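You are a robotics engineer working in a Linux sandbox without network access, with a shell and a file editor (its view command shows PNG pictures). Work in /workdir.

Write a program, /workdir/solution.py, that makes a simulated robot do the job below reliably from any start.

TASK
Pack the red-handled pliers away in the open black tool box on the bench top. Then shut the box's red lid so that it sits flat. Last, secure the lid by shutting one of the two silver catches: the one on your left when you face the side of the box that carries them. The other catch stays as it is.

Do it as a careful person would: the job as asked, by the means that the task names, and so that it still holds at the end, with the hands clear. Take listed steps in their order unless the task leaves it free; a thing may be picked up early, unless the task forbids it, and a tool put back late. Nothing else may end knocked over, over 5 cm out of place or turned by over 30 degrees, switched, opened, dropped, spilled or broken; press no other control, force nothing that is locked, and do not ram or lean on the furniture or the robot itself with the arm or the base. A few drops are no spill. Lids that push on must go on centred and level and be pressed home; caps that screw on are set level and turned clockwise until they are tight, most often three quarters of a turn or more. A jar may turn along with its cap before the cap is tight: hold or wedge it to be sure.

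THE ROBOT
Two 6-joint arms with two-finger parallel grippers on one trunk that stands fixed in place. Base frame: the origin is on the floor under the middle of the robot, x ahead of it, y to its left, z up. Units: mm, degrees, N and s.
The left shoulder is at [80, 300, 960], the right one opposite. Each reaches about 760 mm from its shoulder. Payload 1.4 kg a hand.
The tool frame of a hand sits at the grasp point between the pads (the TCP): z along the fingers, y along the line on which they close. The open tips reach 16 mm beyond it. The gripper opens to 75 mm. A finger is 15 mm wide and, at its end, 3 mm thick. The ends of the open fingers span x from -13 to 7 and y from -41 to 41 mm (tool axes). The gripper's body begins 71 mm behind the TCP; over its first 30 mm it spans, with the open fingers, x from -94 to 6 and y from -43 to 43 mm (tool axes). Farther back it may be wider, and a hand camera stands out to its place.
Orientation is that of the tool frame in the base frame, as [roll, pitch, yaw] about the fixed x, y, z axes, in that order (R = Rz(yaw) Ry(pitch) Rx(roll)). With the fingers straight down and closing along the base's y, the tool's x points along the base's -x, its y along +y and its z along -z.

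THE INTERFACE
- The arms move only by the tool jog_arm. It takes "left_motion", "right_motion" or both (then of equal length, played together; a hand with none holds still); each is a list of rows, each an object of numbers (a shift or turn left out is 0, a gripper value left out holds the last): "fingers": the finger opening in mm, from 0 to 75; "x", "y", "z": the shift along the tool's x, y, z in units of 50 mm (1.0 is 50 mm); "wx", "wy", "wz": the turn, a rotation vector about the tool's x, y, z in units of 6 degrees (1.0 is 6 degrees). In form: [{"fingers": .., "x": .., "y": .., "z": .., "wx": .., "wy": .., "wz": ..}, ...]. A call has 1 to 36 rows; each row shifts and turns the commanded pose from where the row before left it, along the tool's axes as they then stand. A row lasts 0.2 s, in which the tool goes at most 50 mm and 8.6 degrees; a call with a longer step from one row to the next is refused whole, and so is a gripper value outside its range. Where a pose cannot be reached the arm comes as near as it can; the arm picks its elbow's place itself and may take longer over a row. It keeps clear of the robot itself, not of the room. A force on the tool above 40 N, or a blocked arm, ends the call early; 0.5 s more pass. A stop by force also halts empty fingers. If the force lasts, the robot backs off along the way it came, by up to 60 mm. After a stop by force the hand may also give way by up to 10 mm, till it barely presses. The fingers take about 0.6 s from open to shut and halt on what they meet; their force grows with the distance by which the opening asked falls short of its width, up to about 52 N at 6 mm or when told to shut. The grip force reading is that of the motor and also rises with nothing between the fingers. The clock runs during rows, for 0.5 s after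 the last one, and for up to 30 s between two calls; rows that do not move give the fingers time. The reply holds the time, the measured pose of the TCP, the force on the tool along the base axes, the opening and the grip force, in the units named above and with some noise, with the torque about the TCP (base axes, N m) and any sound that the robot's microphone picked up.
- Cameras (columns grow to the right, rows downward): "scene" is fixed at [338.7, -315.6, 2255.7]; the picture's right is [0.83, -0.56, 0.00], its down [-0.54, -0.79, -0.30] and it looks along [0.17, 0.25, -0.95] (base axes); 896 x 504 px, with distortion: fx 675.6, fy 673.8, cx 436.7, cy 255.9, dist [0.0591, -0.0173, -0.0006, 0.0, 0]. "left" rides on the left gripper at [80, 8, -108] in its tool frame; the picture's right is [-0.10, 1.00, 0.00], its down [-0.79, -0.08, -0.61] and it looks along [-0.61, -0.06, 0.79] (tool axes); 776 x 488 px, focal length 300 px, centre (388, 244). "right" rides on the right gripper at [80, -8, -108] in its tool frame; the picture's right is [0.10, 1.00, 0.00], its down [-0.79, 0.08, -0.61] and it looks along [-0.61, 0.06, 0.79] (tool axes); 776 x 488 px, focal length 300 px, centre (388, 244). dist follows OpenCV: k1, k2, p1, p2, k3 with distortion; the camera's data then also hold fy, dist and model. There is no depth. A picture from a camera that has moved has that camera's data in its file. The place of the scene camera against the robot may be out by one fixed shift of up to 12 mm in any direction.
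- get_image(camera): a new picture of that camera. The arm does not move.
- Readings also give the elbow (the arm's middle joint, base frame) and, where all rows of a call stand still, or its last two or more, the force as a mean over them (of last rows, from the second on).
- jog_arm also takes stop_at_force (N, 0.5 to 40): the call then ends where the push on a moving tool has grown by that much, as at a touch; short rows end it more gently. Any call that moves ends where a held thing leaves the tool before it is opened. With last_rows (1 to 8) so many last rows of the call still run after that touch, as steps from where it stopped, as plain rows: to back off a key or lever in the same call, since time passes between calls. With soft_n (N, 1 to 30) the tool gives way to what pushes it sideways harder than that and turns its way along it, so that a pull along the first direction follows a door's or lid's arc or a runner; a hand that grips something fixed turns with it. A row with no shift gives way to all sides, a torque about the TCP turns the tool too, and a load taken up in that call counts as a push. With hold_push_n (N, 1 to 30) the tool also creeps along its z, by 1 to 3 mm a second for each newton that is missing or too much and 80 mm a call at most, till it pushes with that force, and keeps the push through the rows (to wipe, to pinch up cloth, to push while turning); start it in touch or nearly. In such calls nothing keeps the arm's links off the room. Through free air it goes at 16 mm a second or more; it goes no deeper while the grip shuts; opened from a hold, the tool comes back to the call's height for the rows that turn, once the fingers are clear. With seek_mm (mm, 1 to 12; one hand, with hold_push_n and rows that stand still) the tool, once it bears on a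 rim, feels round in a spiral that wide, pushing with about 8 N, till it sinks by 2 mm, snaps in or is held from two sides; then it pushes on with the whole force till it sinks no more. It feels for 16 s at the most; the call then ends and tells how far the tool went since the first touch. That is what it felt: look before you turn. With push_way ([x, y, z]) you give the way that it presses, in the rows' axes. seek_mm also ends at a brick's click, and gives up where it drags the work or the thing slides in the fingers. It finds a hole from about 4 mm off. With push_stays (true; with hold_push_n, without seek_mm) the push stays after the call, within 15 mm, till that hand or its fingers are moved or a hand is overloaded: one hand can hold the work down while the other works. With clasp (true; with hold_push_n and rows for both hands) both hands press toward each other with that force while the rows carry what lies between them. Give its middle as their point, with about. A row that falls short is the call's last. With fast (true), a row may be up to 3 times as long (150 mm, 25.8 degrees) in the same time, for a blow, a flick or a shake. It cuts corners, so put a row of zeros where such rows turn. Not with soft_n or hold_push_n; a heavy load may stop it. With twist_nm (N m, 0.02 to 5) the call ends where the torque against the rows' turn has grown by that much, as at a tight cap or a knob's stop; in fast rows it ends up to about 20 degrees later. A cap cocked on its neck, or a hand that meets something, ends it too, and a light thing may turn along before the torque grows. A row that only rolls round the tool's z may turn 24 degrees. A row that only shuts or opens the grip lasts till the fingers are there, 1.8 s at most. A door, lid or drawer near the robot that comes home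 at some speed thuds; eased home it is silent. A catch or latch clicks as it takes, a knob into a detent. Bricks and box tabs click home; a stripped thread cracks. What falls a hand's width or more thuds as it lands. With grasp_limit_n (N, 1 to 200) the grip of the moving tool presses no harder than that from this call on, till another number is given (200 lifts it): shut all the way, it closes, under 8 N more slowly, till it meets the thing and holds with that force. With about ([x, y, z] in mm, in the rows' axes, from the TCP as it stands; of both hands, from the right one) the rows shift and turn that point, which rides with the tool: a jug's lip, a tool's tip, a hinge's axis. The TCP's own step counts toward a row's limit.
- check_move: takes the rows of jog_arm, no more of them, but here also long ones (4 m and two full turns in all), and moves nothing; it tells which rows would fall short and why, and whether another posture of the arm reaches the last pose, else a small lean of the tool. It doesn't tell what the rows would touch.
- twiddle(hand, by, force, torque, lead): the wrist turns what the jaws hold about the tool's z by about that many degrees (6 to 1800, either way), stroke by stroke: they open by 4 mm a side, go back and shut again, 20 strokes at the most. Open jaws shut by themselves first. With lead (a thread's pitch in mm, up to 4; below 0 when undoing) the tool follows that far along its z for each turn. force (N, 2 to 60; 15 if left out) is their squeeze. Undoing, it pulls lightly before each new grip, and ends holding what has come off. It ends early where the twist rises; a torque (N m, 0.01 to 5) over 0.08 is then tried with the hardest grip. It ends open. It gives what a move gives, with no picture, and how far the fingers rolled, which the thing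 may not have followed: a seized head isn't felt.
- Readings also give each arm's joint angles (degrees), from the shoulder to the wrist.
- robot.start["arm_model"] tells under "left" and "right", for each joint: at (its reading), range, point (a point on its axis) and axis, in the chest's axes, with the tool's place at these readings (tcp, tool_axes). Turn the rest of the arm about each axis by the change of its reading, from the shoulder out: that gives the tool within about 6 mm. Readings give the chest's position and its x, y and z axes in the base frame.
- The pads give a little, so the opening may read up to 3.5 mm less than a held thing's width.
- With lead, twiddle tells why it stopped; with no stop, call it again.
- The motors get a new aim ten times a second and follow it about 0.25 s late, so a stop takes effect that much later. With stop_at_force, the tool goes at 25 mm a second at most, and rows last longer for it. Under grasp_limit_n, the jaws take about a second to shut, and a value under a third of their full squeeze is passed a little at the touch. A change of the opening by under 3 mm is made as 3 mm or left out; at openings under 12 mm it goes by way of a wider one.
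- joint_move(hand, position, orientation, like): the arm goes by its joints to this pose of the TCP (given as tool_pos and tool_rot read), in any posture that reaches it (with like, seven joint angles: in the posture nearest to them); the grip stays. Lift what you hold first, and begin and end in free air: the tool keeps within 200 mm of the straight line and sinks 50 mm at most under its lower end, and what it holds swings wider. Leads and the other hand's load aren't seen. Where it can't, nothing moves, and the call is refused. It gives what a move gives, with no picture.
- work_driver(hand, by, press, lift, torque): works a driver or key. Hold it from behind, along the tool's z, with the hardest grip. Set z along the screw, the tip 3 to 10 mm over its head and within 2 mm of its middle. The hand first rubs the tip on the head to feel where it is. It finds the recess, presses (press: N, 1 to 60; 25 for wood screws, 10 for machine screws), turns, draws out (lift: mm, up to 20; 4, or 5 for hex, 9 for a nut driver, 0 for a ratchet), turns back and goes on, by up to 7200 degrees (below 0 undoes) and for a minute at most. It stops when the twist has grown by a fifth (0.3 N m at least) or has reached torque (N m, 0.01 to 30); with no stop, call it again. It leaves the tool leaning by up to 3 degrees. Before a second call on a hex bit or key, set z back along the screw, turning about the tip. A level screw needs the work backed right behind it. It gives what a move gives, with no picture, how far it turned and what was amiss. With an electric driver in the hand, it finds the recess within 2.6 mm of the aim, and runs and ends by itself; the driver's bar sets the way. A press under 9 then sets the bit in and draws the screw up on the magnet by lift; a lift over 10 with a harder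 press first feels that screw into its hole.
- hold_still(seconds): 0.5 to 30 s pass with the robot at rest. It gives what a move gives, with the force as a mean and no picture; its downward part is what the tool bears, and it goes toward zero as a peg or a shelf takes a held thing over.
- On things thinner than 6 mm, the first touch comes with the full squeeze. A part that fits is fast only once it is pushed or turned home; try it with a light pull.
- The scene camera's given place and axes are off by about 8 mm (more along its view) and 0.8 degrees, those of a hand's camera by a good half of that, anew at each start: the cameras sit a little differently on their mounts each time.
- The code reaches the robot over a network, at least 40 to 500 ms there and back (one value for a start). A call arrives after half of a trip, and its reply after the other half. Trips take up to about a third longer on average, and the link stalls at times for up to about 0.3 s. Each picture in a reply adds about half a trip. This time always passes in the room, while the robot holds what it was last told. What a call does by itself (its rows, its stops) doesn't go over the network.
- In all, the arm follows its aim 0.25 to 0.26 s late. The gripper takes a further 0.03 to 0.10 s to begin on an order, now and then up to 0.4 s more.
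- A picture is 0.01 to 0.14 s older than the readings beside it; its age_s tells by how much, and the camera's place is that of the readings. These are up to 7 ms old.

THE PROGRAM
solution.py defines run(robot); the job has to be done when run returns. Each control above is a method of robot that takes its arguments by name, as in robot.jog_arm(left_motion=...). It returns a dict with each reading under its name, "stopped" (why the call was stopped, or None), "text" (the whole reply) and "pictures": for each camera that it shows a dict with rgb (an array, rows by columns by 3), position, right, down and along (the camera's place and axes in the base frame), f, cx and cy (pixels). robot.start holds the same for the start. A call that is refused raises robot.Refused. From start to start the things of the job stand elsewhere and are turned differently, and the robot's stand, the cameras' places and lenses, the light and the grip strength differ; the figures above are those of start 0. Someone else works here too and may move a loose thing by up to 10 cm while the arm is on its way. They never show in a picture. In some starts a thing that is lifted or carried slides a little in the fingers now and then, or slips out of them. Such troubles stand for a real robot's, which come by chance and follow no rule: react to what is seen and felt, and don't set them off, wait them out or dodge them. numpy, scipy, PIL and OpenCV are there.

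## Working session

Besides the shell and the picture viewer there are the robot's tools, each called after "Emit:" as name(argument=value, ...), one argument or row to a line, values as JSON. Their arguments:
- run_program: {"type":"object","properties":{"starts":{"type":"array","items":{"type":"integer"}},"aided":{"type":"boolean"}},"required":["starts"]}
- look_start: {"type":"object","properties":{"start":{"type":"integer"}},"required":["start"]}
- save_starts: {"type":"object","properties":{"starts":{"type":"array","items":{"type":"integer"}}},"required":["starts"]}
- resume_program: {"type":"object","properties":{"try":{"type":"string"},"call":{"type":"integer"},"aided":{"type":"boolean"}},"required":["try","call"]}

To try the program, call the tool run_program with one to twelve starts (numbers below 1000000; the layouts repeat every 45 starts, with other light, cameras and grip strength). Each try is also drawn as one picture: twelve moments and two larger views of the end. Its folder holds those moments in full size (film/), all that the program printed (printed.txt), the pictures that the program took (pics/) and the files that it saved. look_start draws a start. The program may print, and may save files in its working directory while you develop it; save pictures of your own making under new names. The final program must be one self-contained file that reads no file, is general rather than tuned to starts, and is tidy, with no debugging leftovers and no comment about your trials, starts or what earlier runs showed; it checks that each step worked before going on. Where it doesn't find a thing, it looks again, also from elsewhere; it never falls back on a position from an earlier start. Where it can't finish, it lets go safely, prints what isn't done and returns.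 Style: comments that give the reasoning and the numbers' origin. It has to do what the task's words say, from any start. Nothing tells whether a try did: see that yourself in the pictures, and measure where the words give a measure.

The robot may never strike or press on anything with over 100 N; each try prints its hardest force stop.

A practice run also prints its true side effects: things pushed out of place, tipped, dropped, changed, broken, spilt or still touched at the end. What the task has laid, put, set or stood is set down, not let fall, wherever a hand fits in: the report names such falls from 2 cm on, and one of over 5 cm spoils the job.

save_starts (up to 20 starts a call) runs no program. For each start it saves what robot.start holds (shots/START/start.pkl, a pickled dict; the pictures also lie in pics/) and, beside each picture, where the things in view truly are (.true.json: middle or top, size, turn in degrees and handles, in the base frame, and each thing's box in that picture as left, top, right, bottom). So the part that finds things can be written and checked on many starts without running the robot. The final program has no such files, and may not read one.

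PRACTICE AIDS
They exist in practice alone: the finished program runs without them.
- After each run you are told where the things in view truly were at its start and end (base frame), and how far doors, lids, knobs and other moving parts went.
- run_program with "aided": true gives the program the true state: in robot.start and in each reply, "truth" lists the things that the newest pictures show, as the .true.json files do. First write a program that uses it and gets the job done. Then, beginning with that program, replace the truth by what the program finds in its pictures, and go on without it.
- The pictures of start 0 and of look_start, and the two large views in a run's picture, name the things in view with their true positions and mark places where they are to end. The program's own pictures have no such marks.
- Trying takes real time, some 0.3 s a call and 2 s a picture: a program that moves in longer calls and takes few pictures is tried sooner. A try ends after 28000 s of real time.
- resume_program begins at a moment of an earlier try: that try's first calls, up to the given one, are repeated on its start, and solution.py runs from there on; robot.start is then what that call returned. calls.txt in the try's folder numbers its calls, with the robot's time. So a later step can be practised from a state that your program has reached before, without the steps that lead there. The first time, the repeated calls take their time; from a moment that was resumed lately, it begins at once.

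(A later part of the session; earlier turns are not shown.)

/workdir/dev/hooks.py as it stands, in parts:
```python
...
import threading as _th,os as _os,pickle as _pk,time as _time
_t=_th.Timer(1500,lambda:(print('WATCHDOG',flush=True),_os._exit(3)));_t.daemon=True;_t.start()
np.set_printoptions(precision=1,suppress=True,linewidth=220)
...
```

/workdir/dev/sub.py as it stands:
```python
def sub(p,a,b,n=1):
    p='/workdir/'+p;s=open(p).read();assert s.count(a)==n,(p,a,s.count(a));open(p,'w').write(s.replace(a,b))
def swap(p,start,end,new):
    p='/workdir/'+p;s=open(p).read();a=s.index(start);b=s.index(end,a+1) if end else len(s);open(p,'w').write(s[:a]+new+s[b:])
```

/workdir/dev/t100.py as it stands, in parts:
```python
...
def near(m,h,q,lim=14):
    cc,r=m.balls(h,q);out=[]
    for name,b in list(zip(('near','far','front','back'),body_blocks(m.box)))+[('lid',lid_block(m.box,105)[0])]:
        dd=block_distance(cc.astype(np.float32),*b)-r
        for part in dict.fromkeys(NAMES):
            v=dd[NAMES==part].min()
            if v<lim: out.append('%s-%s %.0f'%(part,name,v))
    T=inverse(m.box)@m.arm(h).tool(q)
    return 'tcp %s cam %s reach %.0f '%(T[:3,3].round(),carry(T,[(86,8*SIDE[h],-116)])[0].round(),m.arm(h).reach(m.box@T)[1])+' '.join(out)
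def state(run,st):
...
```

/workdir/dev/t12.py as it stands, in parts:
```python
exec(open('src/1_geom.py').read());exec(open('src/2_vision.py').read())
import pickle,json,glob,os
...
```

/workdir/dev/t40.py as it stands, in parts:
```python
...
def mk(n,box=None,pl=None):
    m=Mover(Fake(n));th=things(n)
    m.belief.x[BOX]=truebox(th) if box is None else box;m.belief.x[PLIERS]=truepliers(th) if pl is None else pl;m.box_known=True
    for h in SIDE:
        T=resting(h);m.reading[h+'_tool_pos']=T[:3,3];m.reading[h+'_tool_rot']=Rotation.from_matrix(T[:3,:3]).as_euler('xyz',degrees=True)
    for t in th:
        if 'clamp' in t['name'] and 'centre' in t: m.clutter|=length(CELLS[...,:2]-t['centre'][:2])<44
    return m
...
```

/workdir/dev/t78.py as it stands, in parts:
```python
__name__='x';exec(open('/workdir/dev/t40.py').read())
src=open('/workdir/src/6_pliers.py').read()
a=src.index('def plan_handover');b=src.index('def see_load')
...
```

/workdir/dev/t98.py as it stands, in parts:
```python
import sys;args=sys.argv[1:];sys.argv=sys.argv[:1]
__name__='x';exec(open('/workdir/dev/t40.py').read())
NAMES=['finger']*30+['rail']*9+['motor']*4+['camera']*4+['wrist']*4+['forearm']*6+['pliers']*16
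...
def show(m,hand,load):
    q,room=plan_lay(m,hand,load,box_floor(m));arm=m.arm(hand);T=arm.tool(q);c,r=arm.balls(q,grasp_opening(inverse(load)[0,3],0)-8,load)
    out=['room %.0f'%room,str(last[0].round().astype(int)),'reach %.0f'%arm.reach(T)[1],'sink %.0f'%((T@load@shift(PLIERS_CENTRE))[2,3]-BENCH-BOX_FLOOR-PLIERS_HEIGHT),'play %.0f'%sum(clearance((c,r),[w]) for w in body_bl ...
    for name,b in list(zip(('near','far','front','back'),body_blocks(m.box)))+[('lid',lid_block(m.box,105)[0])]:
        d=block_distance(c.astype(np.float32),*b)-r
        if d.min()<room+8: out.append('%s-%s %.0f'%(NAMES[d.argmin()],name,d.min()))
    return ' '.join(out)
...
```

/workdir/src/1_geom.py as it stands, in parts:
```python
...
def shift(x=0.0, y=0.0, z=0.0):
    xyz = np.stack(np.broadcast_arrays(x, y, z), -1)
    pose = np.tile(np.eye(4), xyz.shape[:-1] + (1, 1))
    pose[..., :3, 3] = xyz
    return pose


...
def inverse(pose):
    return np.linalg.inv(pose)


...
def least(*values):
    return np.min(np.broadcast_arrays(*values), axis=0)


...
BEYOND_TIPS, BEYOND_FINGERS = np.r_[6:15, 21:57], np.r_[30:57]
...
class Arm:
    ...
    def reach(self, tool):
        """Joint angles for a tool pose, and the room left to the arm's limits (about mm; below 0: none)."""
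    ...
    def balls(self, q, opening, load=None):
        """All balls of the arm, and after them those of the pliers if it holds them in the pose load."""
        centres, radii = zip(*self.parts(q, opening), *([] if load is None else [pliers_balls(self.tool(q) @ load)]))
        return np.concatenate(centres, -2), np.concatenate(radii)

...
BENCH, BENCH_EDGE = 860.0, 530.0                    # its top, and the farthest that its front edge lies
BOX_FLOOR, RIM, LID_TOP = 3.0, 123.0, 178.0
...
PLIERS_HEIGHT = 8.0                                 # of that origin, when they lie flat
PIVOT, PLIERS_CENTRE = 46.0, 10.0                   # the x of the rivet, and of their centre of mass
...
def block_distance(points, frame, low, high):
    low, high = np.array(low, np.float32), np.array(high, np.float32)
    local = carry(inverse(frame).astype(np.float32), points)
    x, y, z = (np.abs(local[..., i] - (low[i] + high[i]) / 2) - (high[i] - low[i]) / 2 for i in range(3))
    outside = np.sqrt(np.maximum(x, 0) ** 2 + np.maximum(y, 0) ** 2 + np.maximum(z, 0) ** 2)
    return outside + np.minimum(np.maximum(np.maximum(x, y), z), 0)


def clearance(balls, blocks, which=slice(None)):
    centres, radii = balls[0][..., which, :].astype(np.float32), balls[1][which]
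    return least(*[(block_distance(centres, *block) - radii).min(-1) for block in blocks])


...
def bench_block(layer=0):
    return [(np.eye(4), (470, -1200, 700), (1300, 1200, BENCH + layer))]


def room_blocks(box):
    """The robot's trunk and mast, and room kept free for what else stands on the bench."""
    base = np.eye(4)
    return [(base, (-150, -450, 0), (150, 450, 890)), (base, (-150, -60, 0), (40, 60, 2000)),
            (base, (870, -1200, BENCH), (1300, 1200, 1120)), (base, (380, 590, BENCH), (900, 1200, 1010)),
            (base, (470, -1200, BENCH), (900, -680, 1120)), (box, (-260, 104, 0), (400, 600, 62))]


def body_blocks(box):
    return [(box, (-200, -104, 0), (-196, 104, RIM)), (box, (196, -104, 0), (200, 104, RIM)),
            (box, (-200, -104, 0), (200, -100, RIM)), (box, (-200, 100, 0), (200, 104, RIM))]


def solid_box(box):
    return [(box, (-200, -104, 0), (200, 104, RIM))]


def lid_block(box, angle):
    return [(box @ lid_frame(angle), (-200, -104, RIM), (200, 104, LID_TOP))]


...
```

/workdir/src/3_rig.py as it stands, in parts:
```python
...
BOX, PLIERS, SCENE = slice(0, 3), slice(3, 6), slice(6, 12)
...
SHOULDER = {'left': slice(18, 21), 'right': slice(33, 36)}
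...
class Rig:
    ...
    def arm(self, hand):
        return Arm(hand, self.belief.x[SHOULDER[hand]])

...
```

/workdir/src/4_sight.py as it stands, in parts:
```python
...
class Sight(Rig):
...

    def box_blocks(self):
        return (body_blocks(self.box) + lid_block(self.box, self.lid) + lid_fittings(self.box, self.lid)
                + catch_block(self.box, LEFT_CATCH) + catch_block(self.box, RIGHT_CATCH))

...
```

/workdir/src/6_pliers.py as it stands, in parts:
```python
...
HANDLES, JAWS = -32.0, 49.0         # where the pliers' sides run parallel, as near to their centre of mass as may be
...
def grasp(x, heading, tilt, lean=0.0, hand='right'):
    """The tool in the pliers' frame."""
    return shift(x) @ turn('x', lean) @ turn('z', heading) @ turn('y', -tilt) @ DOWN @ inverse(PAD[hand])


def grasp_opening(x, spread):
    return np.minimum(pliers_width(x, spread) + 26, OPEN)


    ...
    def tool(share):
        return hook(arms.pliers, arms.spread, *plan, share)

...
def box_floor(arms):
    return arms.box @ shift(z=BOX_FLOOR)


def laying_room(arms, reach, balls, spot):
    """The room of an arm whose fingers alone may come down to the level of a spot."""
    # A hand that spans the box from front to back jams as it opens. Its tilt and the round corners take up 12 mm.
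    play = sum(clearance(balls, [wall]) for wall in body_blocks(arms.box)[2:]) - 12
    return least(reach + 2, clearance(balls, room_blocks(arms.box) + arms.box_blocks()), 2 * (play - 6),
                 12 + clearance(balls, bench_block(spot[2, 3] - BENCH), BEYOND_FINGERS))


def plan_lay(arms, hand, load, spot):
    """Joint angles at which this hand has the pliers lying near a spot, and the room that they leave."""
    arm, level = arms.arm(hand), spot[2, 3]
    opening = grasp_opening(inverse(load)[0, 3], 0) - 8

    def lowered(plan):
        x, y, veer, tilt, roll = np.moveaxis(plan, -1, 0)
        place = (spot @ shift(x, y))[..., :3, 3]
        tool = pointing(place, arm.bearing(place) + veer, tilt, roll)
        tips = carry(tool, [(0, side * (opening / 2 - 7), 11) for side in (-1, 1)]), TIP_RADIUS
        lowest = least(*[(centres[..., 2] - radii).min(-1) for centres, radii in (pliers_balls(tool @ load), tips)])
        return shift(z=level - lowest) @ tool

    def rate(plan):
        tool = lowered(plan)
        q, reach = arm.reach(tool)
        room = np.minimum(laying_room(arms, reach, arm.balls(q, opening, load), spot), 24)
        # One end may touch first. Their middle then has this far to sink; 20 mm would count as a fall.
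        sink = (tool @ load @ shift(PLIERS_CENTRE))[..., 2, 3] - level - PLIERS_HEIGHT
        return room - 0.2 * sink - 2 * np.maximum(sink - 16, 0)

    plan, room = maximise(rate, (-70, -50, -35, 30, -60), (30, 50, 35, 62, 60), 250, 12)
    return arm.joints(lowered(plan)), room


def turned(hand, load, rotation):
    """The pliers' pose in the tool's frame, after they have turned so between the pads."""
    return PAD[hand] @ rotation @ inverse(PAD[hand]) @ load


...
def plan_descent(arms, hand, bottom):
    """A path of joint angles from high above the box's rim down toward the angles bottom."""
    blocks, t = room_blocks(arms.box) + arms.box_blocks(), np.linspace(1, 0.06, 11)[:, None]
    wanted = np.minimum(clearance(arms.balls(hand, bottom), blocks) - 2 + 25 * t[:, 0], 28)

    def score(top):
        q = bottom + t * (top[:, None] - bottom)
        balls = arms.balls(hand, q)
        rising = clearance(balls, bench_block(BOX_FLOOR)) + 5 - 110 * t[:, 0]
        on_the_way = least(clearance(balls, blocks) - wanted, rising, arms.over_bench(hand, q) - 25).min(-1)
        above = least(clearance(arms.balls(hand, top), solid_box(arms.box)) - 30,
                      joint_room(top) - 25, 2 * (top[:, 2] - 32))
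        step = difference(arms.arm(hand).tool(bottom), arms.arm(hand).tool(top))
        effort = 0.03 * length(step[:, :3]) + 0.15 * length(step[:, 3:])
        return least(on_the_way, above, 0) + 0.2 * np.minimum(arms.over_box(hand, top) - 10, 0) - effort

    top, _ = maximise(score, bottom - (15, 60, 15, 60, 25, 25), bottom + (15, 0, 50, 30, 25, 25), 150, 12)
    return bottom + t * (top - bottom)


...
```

```bash
cd /workdir && sed -i 's/_th.Timer(1500,/_th.Timer(2700,/' dev/hooks.py && python3 - <<'E'
exec(open('/workdir/dev/sub.py').read())
swap('src/1_geom.py','def body_blocks(box):','def solid_box','''def body_blocks(box, wall=4):
    """The near end, the far end, the front and the back, each so thick from its inner face outward."""
    x, y = 196 + wall, 100 + wall
    return [(box, (-x, -y, 0), (-196, y, RIM)), (box, (196, -y, 0), (x, y, RIM)),
            (box, (-x, -y, 0), (x, -100, RIM)), (box, (-x, 100, 0), (x, y, RIM))]


''')
sub('src/4_sight.py','''    def box_blocks(self):
        return (body_blocks(self.box) + lid_block''','''    def box_blocks(self, wall=4):
        return (body_blocks(self.box, wall) + lid_block''')
swap('src/6_pliers.py','def laying_room(','def plan_lay(','''def laying_blocks(arms):
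    """The walls count as thick: as they are, they would fit between the balls that stand for the hand."""
    return room_blocks(arms.box) + arms.box_blocks(50)


def laying_room(arms, reach, balls, spot):
    """The room of an arm whose fingers alone may come down to the level of a spot."""
    # A hand that spans the box from front to back jams as it opens. Its tilt and the round corners take up 12 mm.
    play = sum(clearance(balls, [wall]) for wall in body_blocks(arms.box)[2:]) - 12
    return least(reach + 2, clearance(balls, laying_blocks(arms)), 2 * (play - 6),
                 12 + clearance(balls, bench_block(spot[2, 3] - BENCH), BEYOND_FINGERS))


''')
sub('src/6_pliers.py',"blocks, t = room_blocks(arms.box) + arms.box_blocks(), np.linspace(1, 0.06, 11)[:, None]","blocks, t = laying_blocks(arms), np.linspace(1, 0.06, 11)[:, None]")
E
(python3 dev/t100.py > /tmp/c.txt; python3 dev/t40.py $(seq 0 15) > /tmp/a.txt) &  python3 dev/t40.py $(seq 16 39) > /tmp/b.txt; wait; cat /tmp/c.txt; cat /tmp/a.txt /tmp/b.txt | sed -e 's/sw\[[^]]*\]\[[^]]*\]/sw/g' -e 's/([0-9.]*,[0-9.]*s)//' -e 's/at\[.*//' | cut -c1-170
```

```text
070_start301 room -9.320391601740221 [-16.5  -1.3   0.1] [ 34.6  78.5  18.8  20.8  93.6 -47.9] top [ 36.   54.5  34.8   8.1  90.8 -53.7]
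   0 tcp [-68.   9. 260.] cam [-185.  -70.  231.] reach 25 
   4 tcp [-54.   1. 179.] cam [-177.  -74.  164.] reach 8 pliers-front 13
   5 tcp [-52.  -2. 158.] cam [-177.  -75.  148.] reach 4 camera-near 13 pliers-front 9
   6 tcp [-51.  -4. 138.] cam [-177.  -76.  131.] reach 1 camera-near 3 camera-front 7 pliers-front 8
   7 tcp [-51.  -6. 117.] cam [-177.  -77.  114.] reach -1 camera-near 1 camera-front 5 pliers-front 6
   8 tcp [-51.  -8.  97.] cam [-178.  -78.   97.] reach -4 camera-near -0 camera-front 4 pliers-front 5
   9 tcp [-53. -11.  76.] cam [-180.  -79.   81.] reach -6 camera-near -2 camera-front 3 pliers-front 4 rail-back 12
   10 tcp [-54. -13.  56.] cam [-182.  -80.   64.] reach -7 motor-near 3 camera-near -4 camera-front 2 pliers-front 3 rail-back 13
   11 tcp [-56. -14.  43.] cam [-184.  -80.   54.] reach -8 motor-near -3 camera-near -6 camera-front 2 pliers-front 2 rail-back 14
070_start301 room -8.176747167851477 [-12.4  -2.6   0.9] [30.9 76.2 20.4 25.  96.9 49. ] top [26.3 48.8 43.8  7.2 97.6 55.7]
   0 tcp [-79. -60. 258.] cam [-184.   33.  222.] reach 60 
   4 tcp [-61. -40. 179.] cam [-174.   47.  157.] reach 25 
   5 tcp [-59. -35. 159.] cam [-174.   51.  140.] reach 18 camera-near 10
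   6 tcp [-57. -29. 138.] cam [-174.   55.  124.] reach 12 camera-near 4
   7 tcp [-56. -24. 118.] cam [-174.   58.  107.] reach 7 camera-near 4
   8 tcp [-56. -19.  98.] cam [-176.   62.   91.] reach 2 camera-near 2 finger-front 11
   9 tcp [-57. -13.  77.] cam [-178.   66.   74.] reach -2 camera-near 0 finger-front 2 rail-front 9
   10 tcp [-58.  -8.  57.] cam [-181.   70.   58.] reach -5 motor-near 9 camera-near -3 finger-front 6 rail-front 6 camera-back 12 pliers-back 13
   11 tcp [-60.  -4.  44.] cam [-183.   72.   47.] reach -7 motor-near 2 camera-near -5 finger-front 10 rail-front 9 camera-back 10 pliers-back 10
070_start76 room -2.060634614568517 [-7.2  2.4  0.8] [ 32.5  74.8  24.6  19.9 101.1  45.6] top [ 32.4  52.2  36.7  10.8 110.8  47.8]
   0 tcp [-74. -32. 258.] cam [-170.   65.  210.] reach 31 
   4 tcp [-58. -22. 178.] cam [-166.   68.  144.] reach 16 
   5 tcp [-55. -19. 158.] cam [-166.   69.  127.] reach 13 camera-near 13 camera-back 13
   6 tcp [-54. -16. 137.] cam [-166.   70.  111.] reach 10 camera-near 12 camera-back 12
   7 tcp [-53. -14. 117.] cam [-168.   71.   95.] reach 8 camera-near 10 camera-back 11
   8 tcp [-53. -11.  97.] cam [-169.   72.   79.] reach 5 camera-near 9 camera-back 10
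   9 tcp [-53.  -9.  77.] cam [-172.   73.   62.] reach 3 camera-near 6 camera-back 9
   10 tcp [-54.  -6.  56.] cam [-174.   74.   46.] reach 0 motor-near 8 camera-near 4 camera-back 8
   11 tcp [-55.  -4.  43.] cam [-176.   74.   36.] reach -1 motor-near 1 camera-near 2 camera-back 8
069_start166 room -2.690847128523865 [-12.5  -1.3   0.5] [ 32.8  75.2  24.3  20.4 101.4  45. ] top [ 30.6  50.6  42.   10.5 109.3  55.1]
   0 tcp [-76. -44. 238.] cam [-170.   60.  203.] reach 52 
   4 tcp [-59. -27. 164.] cam [-166.   67.  139.] reach 26 
   5 tcp [-57. -23. 145.] cam [-166.   69.  122.] reach 21 camera-near 12 camera-back 13
   6 tcp [-55. -19. 126.] cam [-167.   71.  106.] reach 16 camera-near 11 camera-back 11
   7 tcp [-54. -14. 108.] cam [-168.   73.   90.] reach 12 camera-near 10 camera-back 9
   8 tcp [-53. -10.  89.] cam [-170.   74.   74.] reach 8 camera-near 8 camera-back 8
   9 tcp [-53.  -6.  70.] cam [-172.   76.   58.] reach 4 camera-near 6 camera-back 6
   10 tcp [-54.  -1.  51.] cam [-175.   77.   42.] reach 1 motor-near 6 camera-near 3 camera-back 5
   11 tcp [-55.   2.  39.] cam [-177.   78.   32.] reach -1 motor-near 0 camera-near 1 camera-back 4
0 [677 -30   4] [ 610 -237 -150] best 16 [8] sw grasp[49, 180, 38, 0] r=25 R=23
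1 [708 163   2] [684 -76   1] best 16 [5] sw grasp[-46, 0, 38, 0] r=28 R=-24 L=22 f0 
2 [691 -43   9] [ 691 -287   -6] best 16 [-3] sw grasp[-46, 0, 38, 0] r=28 R=22
3 [668 122 -11] [ 578 -325   29] best 16 grasp[-46, 0, 38, 0] r=28 R=-13 L=23 f0 
4 [660 -19   0] [ 736 -249   96] best 16 [-513] sw grasp[-46, 0, 38, 0] r=28 R=23
5 [675  58 -18] [ 605 -219   60] best 16 grasp[-46, 0, 38, 0] r=28 R=3 L=22 f0 
6 [720  81  -5] [ 634 -146  -62] best 16 [-110] sw grasp[49, 0, 38, 0] r=28 R=-14 L=20 f180 
7 [716  65  -9] [ 759 -294  150] best 16 [-0] sw grasp[49, 180, 38, 0] r=24 R=-4 L=22 f180 
8 [696 152   1] [ 748 -181  -82] best 16 [-591] sw grasp[49, 180, 38, 10] r=29 R=-18 L=23 f180 
9 [667  70   7] [ 591 -258 -106] best 16 grasp[-46, 180, 38, 4] r=28 R=21
10 [710 127   0] [ 708 -305  -65] best 16 [-229] sw grasp[-46, 0, 38, 0] r=28 R=-21 L=22 f0 
11 [685  46   0] [ 594 -200  -58] best 16 grasp[49, 0, 38, 10] r=15 R=11 L=21 f180 
12 [684 144   0] [ 640 -130  -17] best 16 grasp[-26, 0, 32, 4] r=23 R=-18 L=23 f180 
13 [651 187  -1] [ 660 -186 -150] best 16 grasp[49, 180, 38, 0] r=28 R=-14 L=23 f180 
14 [723  64   1] [ 585 -245  -61] best 16 grasp[-26, 0, 38, 0] r=28 R=-7 L=19 f0 
15 [710  -2   0] [ 670 -211 -120] best 16 grasp[49, 180, 43, 10] r=16 R=18
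16 [675 -14 -26] [ 578 -380   -1] best 16 grasp[-46, 0, 38, 0] r=28 R=20
17 [694 159 -17] [ 745 -241   46] best 16 [-110] sw grasp[-46, 0, 38, 0] r=27 R=-36 L=22 f0 
18 [680  65 -30] [ 685 -256  -80] best 16 [-287] sw grasp[-46, 0, 38, 0] r=28 R=-8 L=22 f0 
19 [682 130  21] [ 759 -187  122] best 15 [-404] sw grasp[49, 180, 38, 0] r=28 R=-1 L=15 f180 
20 [690 -35  18] [ 660 -310   19] best 16 grasp[-46, 0, 38, 4] r=28 R=21
21 [680  99  21] [ 693 -345 -146] best 15 grasp[49, 180, 43, 0] r=15 R=11 L=11 f180 
22 [707 193  17] [ 670 -185 -127] best 16 grasp[49, 180, 38, 10] r=29 R=-28 L=21 f0 
23 [678 -34  -3] [ 746 -262  169] best 16 grasp[49, 180, 43, -10] r=14 R=24
24 [684 -37   4] [ 737 -442   87] best 16 [-533] sw grasp[49, 180, 38, 0] r=13 R=23
25 [701  95  20] [ 584 -216  120] best 12 grasp[49, 180, 38, -10] r=26 R=0 L=12 f180 
26 [682   4 -16] [ 640 -294   38] best 16 grasp[-46, 0, 38, 0] r=28 R=17
27 [685 169  -8] [ 684 -181  -75] best 16 [-333] sw grasp[-46, 0, 38, 0] r=28 R=-24 L=23 f0 
28 [713  10  13] [ 624 -259   47] best 16 grasp[-46, 0, 38, 0] r=18 R=12
29 [705  46 -30] [ 671 -328   69] best 16 [-136] sw grasp[-46, 0, 38, 0] r=28 R=-14 L=21 f0 
30 [713 134  -8] [ 561 -182 -103] best 16 grasp[-46, 180, 38, 0] r=28 R=-24 L=22 f180 
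31 [702 120  32] [ 588 -278  142] best 4 grasp[-46, 180, 38, 0] r=26 R=3 L=-14 f180 
32 [688  40 -22] [ 590 -330  -64] best 16 grasp[-46, 0, 38, 0] r=28 R=-1 L=21 f0 
33 [704  49 -18] [ 705 -218  -36] best 16 [7] sw grasp[-46, 0, 38, 0] r=24 R=-9 L=21 f0 
34 [667 191  -5] [ 592 -121  -94] best 16 grasp[49, 180, 38, 10] r=29 R=-27 L=23 f180 
35 [683 -27   4] [ 744 -296  -38] best 16 [-72] sw grasp[-46, 0, 38, 0] r=23 R=22
36 [672 -63  -4] [ 555 -336  -78] best 16 grasp[49, 0, 24, 10] r=13 R=19
37 [755  45   9] [ 586 -267  111] best 2 grasp[49, 180, 38, -10] r=26 R=-10 L=2 f180 
38 [707  71  -4] [ 700 -215  119] best 16 [-195] sw grasp[49, 180, 38, 0] r=28 R=1 L=22 f180 
39 [727 116 -24] [ 610 -280  -41] best 16 grasp[-46, 0, 38, 0] r=28 R=-37 L=21 f0 
```

```bash
cd /workdir && cat > dev/t101.py <<'E'
import sys;args=sys.argv[1:];sys.argv=sys.argv[:1]
__name__='x';exec(open('/workdir/dev/t40.py').read())
NAMES=['finger']*30+['rail']*9+['motor']*4+['camera']*4+['wrist']*4+['forearm']*6+['pliers']*16
src=open('/workdir/src/6_pliers.py').read();src=src[src.index('def plan_lay('):src.index('def turned(')]
SINK=16;exec(src.replace('sink - 16','sink - SINK').replace('0.2 * sink','0.2 * sink * 16 / SINK'))
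_mx=maximise;WIDE=False;last=None
def maximise(score,low,high,*a):
    global last
    if len(low)==5 and WIDE: low,high,a=(-110,-60,-60,25,-100),(40,60,60,80,100),(600,14)
    last=_mx(score,low,high,*a);return last
def show(m,hand,load):
    q,room=plan_lay(m,hand,load,box_floor(m));arm=m.arm(hand);T=arm.tool(q);c,r=arm.balls(q,grasp_opening(inverse(load)[0,3],0)-8,load)
    out=['room %.0f'%room,str(last[0].round().astype(int)),'reach %.0f'%arm.reach(T)[1],'sink %.0f'%((T@load@shift(PLIERS_CENTRE))[2,3]-BENCH-BOX_FLOOR-PLIERS_HEIGHT),'play %.0f'%sum(clearance((c,r),[w]) for w in body_blocks(m.box)[2:])]
    for name,b in list(zip(('near','far','front','back'),body_blocks(m.box,50)))+[('lid',lid_block(m.box,105)[0])]:
        d=block_distance(c.astype(np.float32),*b)-r
        if d.min()<room+6: out.append('%s-%s %.0f'%(NAMES[d.argmin()],name,d.min()))
    return ' '.join(out)
for n in args:
    m=mk(int(n)) if ',' not in n else mk(0,box=eval(n));print(n,m.belief.x[BOX].astype(int))
    m.belief.x[SHOULDER['right']]=(-12,0,0);m.belief.x[SHOULDER['left']]=(-5,0,0);WIDE=True
    for hand,x,h,t in [('left',x,h,t) for x,h in ((HANDLES,0),(HANDLES,180),(JAWS+6,0),(JAWS+6,180)) for t in (25,40,55,70)]+[('right',x,h,43) for x in (HANDLES-14,JAWS) for h in (0,180)]:
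        for SINK in (16,30): print('  ',hand,x,h,t,SINK,show(m,hand,inverse(grasp(x,h,t,hand=hand))),flush=True)
E
(python3 dev/t101.py 31 > /tmp/a.txt & python3 dev/t101.py 37 > /tmp/b.txt; wait); cat /tmp/a.txt /tmp/b.txt
```

```text
31 [702 120  32]
   left -32.0 0 25 16 room -13 [-110   57   24   29   63] reach 95 sink 12 play 31 camera-back -11 camera-lid -11
   left -32.0 0 25 30 room -4 [-71   1  23  37 100] reach -0 sink 29 play 23 rail-near -1 pliers-front -1 forearm-lid -1
   left -32.0 0 40 16 room -14 [-67 -28  51  47 -61] reach -5 sink 16 play 13 camera-near -11 camera-front -11 forearm-lid -11
   left -32.0 0 40 30 room -2 [-59 -20  38  57  30] reach 6 sink 26 play 19 camera-near 1 finger-front 1 forearm-lid 1
   left -32.0 0 55 16 room -2 [-59 -19  38  57  30] reach 1 sink 15 play 19 motor-near 1 finger-front 1 forearm-lid 1
   left -32.0 0 55 30 room -1 [-59 -19  38  57  30] reach -0 sink 15 play 19 camera-near 1 finger-front 1 forearm-lid 1
   left -32.0 0 70 16 room -0 [-55 -15  40  59  32] reach 4 sink 15 play 19 camera-near 3 finger-front 3 forearm-lid 3
   left -32.0 0 70 30 room 1 [-55 -16  40  59  32] reach 8 sink 15 play 19 camera-near 3 finger-front 3 forearm-lid 3
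   left -32.0 180 25 16 room -8 [-57 -14  57  55 -50] reach -6 sink 16 play 16 camera-near -5 pliers-front -2 forearm-lid -5
   left -32.0 180 25 30 room 1 [-48  -7  60  65 -42] reach 6 sink 30 play 22 camera-near 5 camera-front 5 forearm-lid 5
   left -32.0 180 40 16 room -0 [-55 -15  40  59  32] reach 5 sink 15 play 20 motor-near 3 finger-front 3 forearm-lid 3
   left -32.0 180 40 30 room 3 [-41 -23  45  69  18] reach 7 sink 30 play 51 camera-near 6 finger-front 6 forearm-lid 6
   left -32.0 180 55 16 room -3 [-64 -26  34  57  27] reach 36 sink 16 play 18 motor-near 0 finger-front 0 forearm-lid 0
   left -32.0 180 55 30 room -1 [-60 -20  38  57  30] reach 5 sink 17 play 18 motor-near 1 finger-front 1 forearm-lid 1
   left -32.0 180 70 16 room -10 [-50 -42  39  60   3] reach -5 sink 16 play 33 camera-near -7 forearm-lid -7
   left -32.0 180 70 30 room -2 [-58 -19  38  58  30] reach 8 sink 30 play 20 camera-near 1 finger-front 1 forearm-lid 1
   left 55.0 0 25 16 room -11 [-81 -60  -1  51  69] reach 127 sink 16 play 14 rail-near -8 forearm-lid -8
   left 55.0 0 25 30 room -5 [-71 -47  10  41  91] reach 3 sink 30 play 17 motor-near -2 finger-front -2 forearm-lid -2
   left 55.0 0 40 16 room -4 [-81 -39  25  50  23] reach -1 sink 16 play 18 camera-near -1 finger-front 1 forearm-lid -1
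   left 55.0 0 40 30 room 4 [-60 -25  36  60  33] reach 28 sink 30 play 21 camera-near 7 finger-front 7 forearm-lid 7
   left 55.0 0 55 16 room -1 [-70 -33  32  54  29] reach 10 sink 14 play 19 camera-near 2 rail-front 2 forearm-lid 2
   left 55.0 0 55 30 room 0 [-68 -31  33  54  29] reach 3 sink 15 play 19 camera-near 2 rail-front 2 forearm-lid 2
   left 55.0 0 70 16 room -7 [-58 -55  32  58   9] reach -5 sink 16 play 29 camera-near -4 finger-front -2 forearm-lid -4
   left 55.0 0 70 30 room -1 [-67 -31  33  54  30] reach 1 sink 25 play 19 pliers-near 1 rail-front 1 forearm-lid 1
   left 55.0 180 25 16 room -15 [-110   60   26   33   58] reach 128 sink 16 play 13 camera-back -12 forearm-lid -12
   left 55.0 180 25 30 room -11 [-105   60   25   38   68] reach 158 sink 21 play 15 rail-near -9 camera-back -9 camera-lid -9
   left 55.0 180 40 16 room -9 [-55 -24  55  56 -49] reach -4 sink 16 play 16 camera-near -6 camera-front -6 forearm-lid -6
   left 55.0 180 40 30 room -5 [-55  -9  42  57  28] reach -3 sink 20 play 17 motor-near -3 pliers-front -3 forearm-lid -3
   left 55.0 180 55 16 room -3 [-56   3  43  57  37] reach -2 sink 15 play 18 motor-near -0 forearm-lid -0
   left 55.0 180 55 30 room -2 [-56   5  44  57  38] reach -1 sink 16 play 18 camera-near -0 camera-back -0 forearm-lid -0
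   left 55.0 180 70 16 room -4 [-48 -34  40  62  13] reach -3 sink 16 play 37 camera-near -1 pliers-front -1 forearm-lid -1
   left 55.0 180 70 30 room 4 [-53 -16  40  61  35] reach 5 sink 28 play 21 camera-near 6 rail-front 7 forearm-lid 7
   right -46.0 0 43 16 room -11 [-58  15   0  58  58] reach -10 sink 16 play 14 camera-near -8
   right -46.0 0 43 30 room 5 [-72 -44   4  51 -91] reach 6 sink 30 play 61 motor-near 8 camera-front 10
   right -46.0 180 43 16 room -1 [-55  15  12  62 -31] reach 1 sink 16 play 21 motor-near 3 finger-back 5
   right -46.0 180 43 30 room 9 [-50  39  20  71 -13] reach 10 sink 30 play 56 motor-near 12 finger-back 13
   right 49.0 0 43 16 room -8 [-72 -26 -18  55  40] reach -6 sink 16 play 16 camera-near -5
   right 49.0 0 43 30 room 4 [-66  31  21  62 -28] reach 5 sink 30 play 24 motor-near 7
   right 49.0 180 43 16 room -11 [-63   4   5  57 -40] reach -10 sink 11 play 14 motor-near -9
   right 49.0 180 43 30 room -9 [-59  19  -2  57  56] reach -9 sink 15 play 14 camera-near -7 camera-back -5
37 [755  45   9]
   left -32.0 0 25 16 room -6 [-59 -39  15  52 -87] reach 15 sink 16 play 17 camera-near -3 camera-front -3 forearm-lid -3
   left -32.0 0 25 30 room 7 [ -97  -27   17   40 -100] reach 9 sink 29 play 24 camera-near 11 camera-front 13 motor-back 10
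   left -32.0 0 40 16 room -5 [-50 -36  18  55 -76] reach -1 sink 16 play 17 camera-near -1 camera-front -1 forearm-lid -1
   left -32.0 0 40 30 room 4 [-56 -13   6  58  12] reach 5 sink 29 play 22 motor-near 7 camera-back 7 forearm-lid 7
   left -32.0 0 55 16 room 2 [-60 -12   5  57  12] reach 3 sink 10 play 21 camera-near 5 camera-back 5 forearm-lid 5
   left -32.0 0 55 30 room 3 [-59 -11   5  57  12] reach 3 sink 11 play 23 motor-near 5 camera-back 4 forearm-lid 6
   left -32.0 0 70 16 room 6 [-57 -18   4  59  12] reach 7 sink 13 play 23 camera-near 9 camera-back 9 forearm-lid 9
   left -32.0 0 70 30 room 7 [-58 -19   4  59  12] reach 7 sink 13 play 23 camera-near 9 camera-back 9 forearm-lid 9
   left -32.0 180 25 16 room -3 [-43  -5  26  57 -52] reach -1 sink 16 play 18 camera-near 0 rail-back 1 forearm-lid 0
   left -32.0 180 25 30 room 7 [-31 -10  27  66 -42] reach 8 sink 30 play 32 camera-near 10 finger-back 10 forearm-lid 10
   left -32.0 180 40 16 room 0 [-35   0  28  62 -37] reach 2 sink 16 play 49 motor-near 3 finger-back 4 forearm-lid 3
   left -32.0 180 40 30 room 13 [-55 -31   3  63  13] reach 14 sink 25 play 35 motor-near 16 pliers-front 16 camera-back 18 forearm-lid 16
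   left -32.0 180 55 16 room 4 [-72 -28  -2  56  10] reach 4 sink 9 play 23 motor-near 6 camera-back 6 forearm-lid 7
   left -32.0 180 55 30 room 5 [-74 -29  -3  56  10] reach 4 sink 9 play 21 motor-near 6 camera-back 6 forearm-lid 7
   left -32.0 180 70 16 room -10 [-67 -33  -1  59   0] reach 20 sink 16 play 38
   left -32.0 180 70 30 room 5 [-71 -30  -3  57  10] reach 5 sink 23 play 25 motor-near 7 camera-back 7 forearm-lid 8
   left 55.0 0 25 16 room -2 [-72 -53 -26  54  69] reach -1 sink 16 play 20 motor-near 1 camera-back 1 forearm-lid 1
   left 55.0 0 25 30 room -0 [-72 -57 -27  55  68] reach -0 sink 17 play 19 rail-near 2 camera-back 4 forearm-lid 2
   left 55.0 0 40 16 room -8 [-104  -33   -8   49   15] reach -7 sink 16 play 15 pliers-near -5 camera-back -5
   left 55.0 0 40 30 room 10 [-95 -58 -12  59  14] reach 12 sink 30 play 27 camera-near 14 finger-front 14 camera-back 14
   left 55.0 0 55 16 room 4 [-101  -53  -18   55    9] reach 3 sink 8 play 22 pliers-near 5 camera-back 5 forearm-lid 8
   left 55.0 0 55 30 room 4 [-79 -36  -7  55  10] reach 3 sink 8 play 29 motor-near 5 camera-back 5 forearm-lid 8
   left 55.0 0 70 16 room -5 [-85 -42 -10  56   0] reach -2 sink 17 play 42 camera-near -0 forearm-lid 0
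   left 55.0 0 70 30 room 3 [-95 -51 -15  55  10] reach 3 sink 19 play 22 motor-near 5 camera-back 5 forearm-lid 8
   left 55.0 180 25 16 room -4 [-49 -29  21  54 -70] reach -3 sink 15 play 17 motor-near -1 forearm-lid -1
   left 55.0 180 25 30 room -3 [-45 -13  25  55 -58] reach -2 sink 22 play 18 camera-near -0 pliers-back 1 forearm-lid -1
   left 55.0 180 40 16 room -2 [-46  -6  27  55 -58] reach -1 sink 16 play 19 motor-near 1 rail-back 1 forearm-lid 1
   left 55.0 180 40 30 room 0 [-51   7  12  57  14] reach 0 sink 20 play 20 camera-near 2 camera-back 2 forearm-lid 4
   left 55.0 180 55 16 room 1 [-52   5  11  57  13] reach 1 sink 9 play 19 camera-near 3 camera-back 2 forearm-lid 4
   left 55.0 180 55 30 room 3 [-40 -11  27  59 -56] reach 4 sink 26 play 21 camera-near 5 rail-back 5 forearm-lid 6
   left 55.0 180 70 16 room 3 [-46  -6  11  61   8] reach 5 sink 16 play 33 camera-near 6 forearm-lid 6
   left 55.0 180 70 30 room 7 [-47  -3  11  61  14] reach 7 sink 18 play 23 camera-near 9 camera-back 9 forearm-lid 9
   right -46.0 0 43 16 room -11 [-110  -60   13   42  -58] reach -9 sink 16 play 39 rail-near -7 camera-front -7
   right -46.0 0 43 30 room 3 [-63 -57   7  52 -92] reach 4 sink 30 play 43 motor-near 6 rail-front 6
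   right -46.0 180 43 16 room -8 [-90  25  15  60 -20] reach -6 sink 16 play 16 camera-near -4 camera-front -4
   right -46.0 180 43 30 room 7 [-76  32  20  70  -8] reach 8 sink 30 play 28 motor-near 10 camera-front 10
   right 49.0 0 43 16 room -16 [-75 -32 -30  57  45] reach -10 sink 16 play 11 camera-near -13 rail-front -13
   right 49.0 0 43 30 room 1 [-93  41  17  62 -24] reach 2 sink 30 play 21 motor-near 4 camera-front 4
   right 49.0 180 43 16 room -13 [-62 -10 -18  58  57] reach -10 sink 15 play 13 motor-near -10 rail-front -10
   right 49.0 180 43 30 room -11 [-67 -14   9  62  -6] reach -10 sink 21 play 14 camera-near -9 camera-front -9
```

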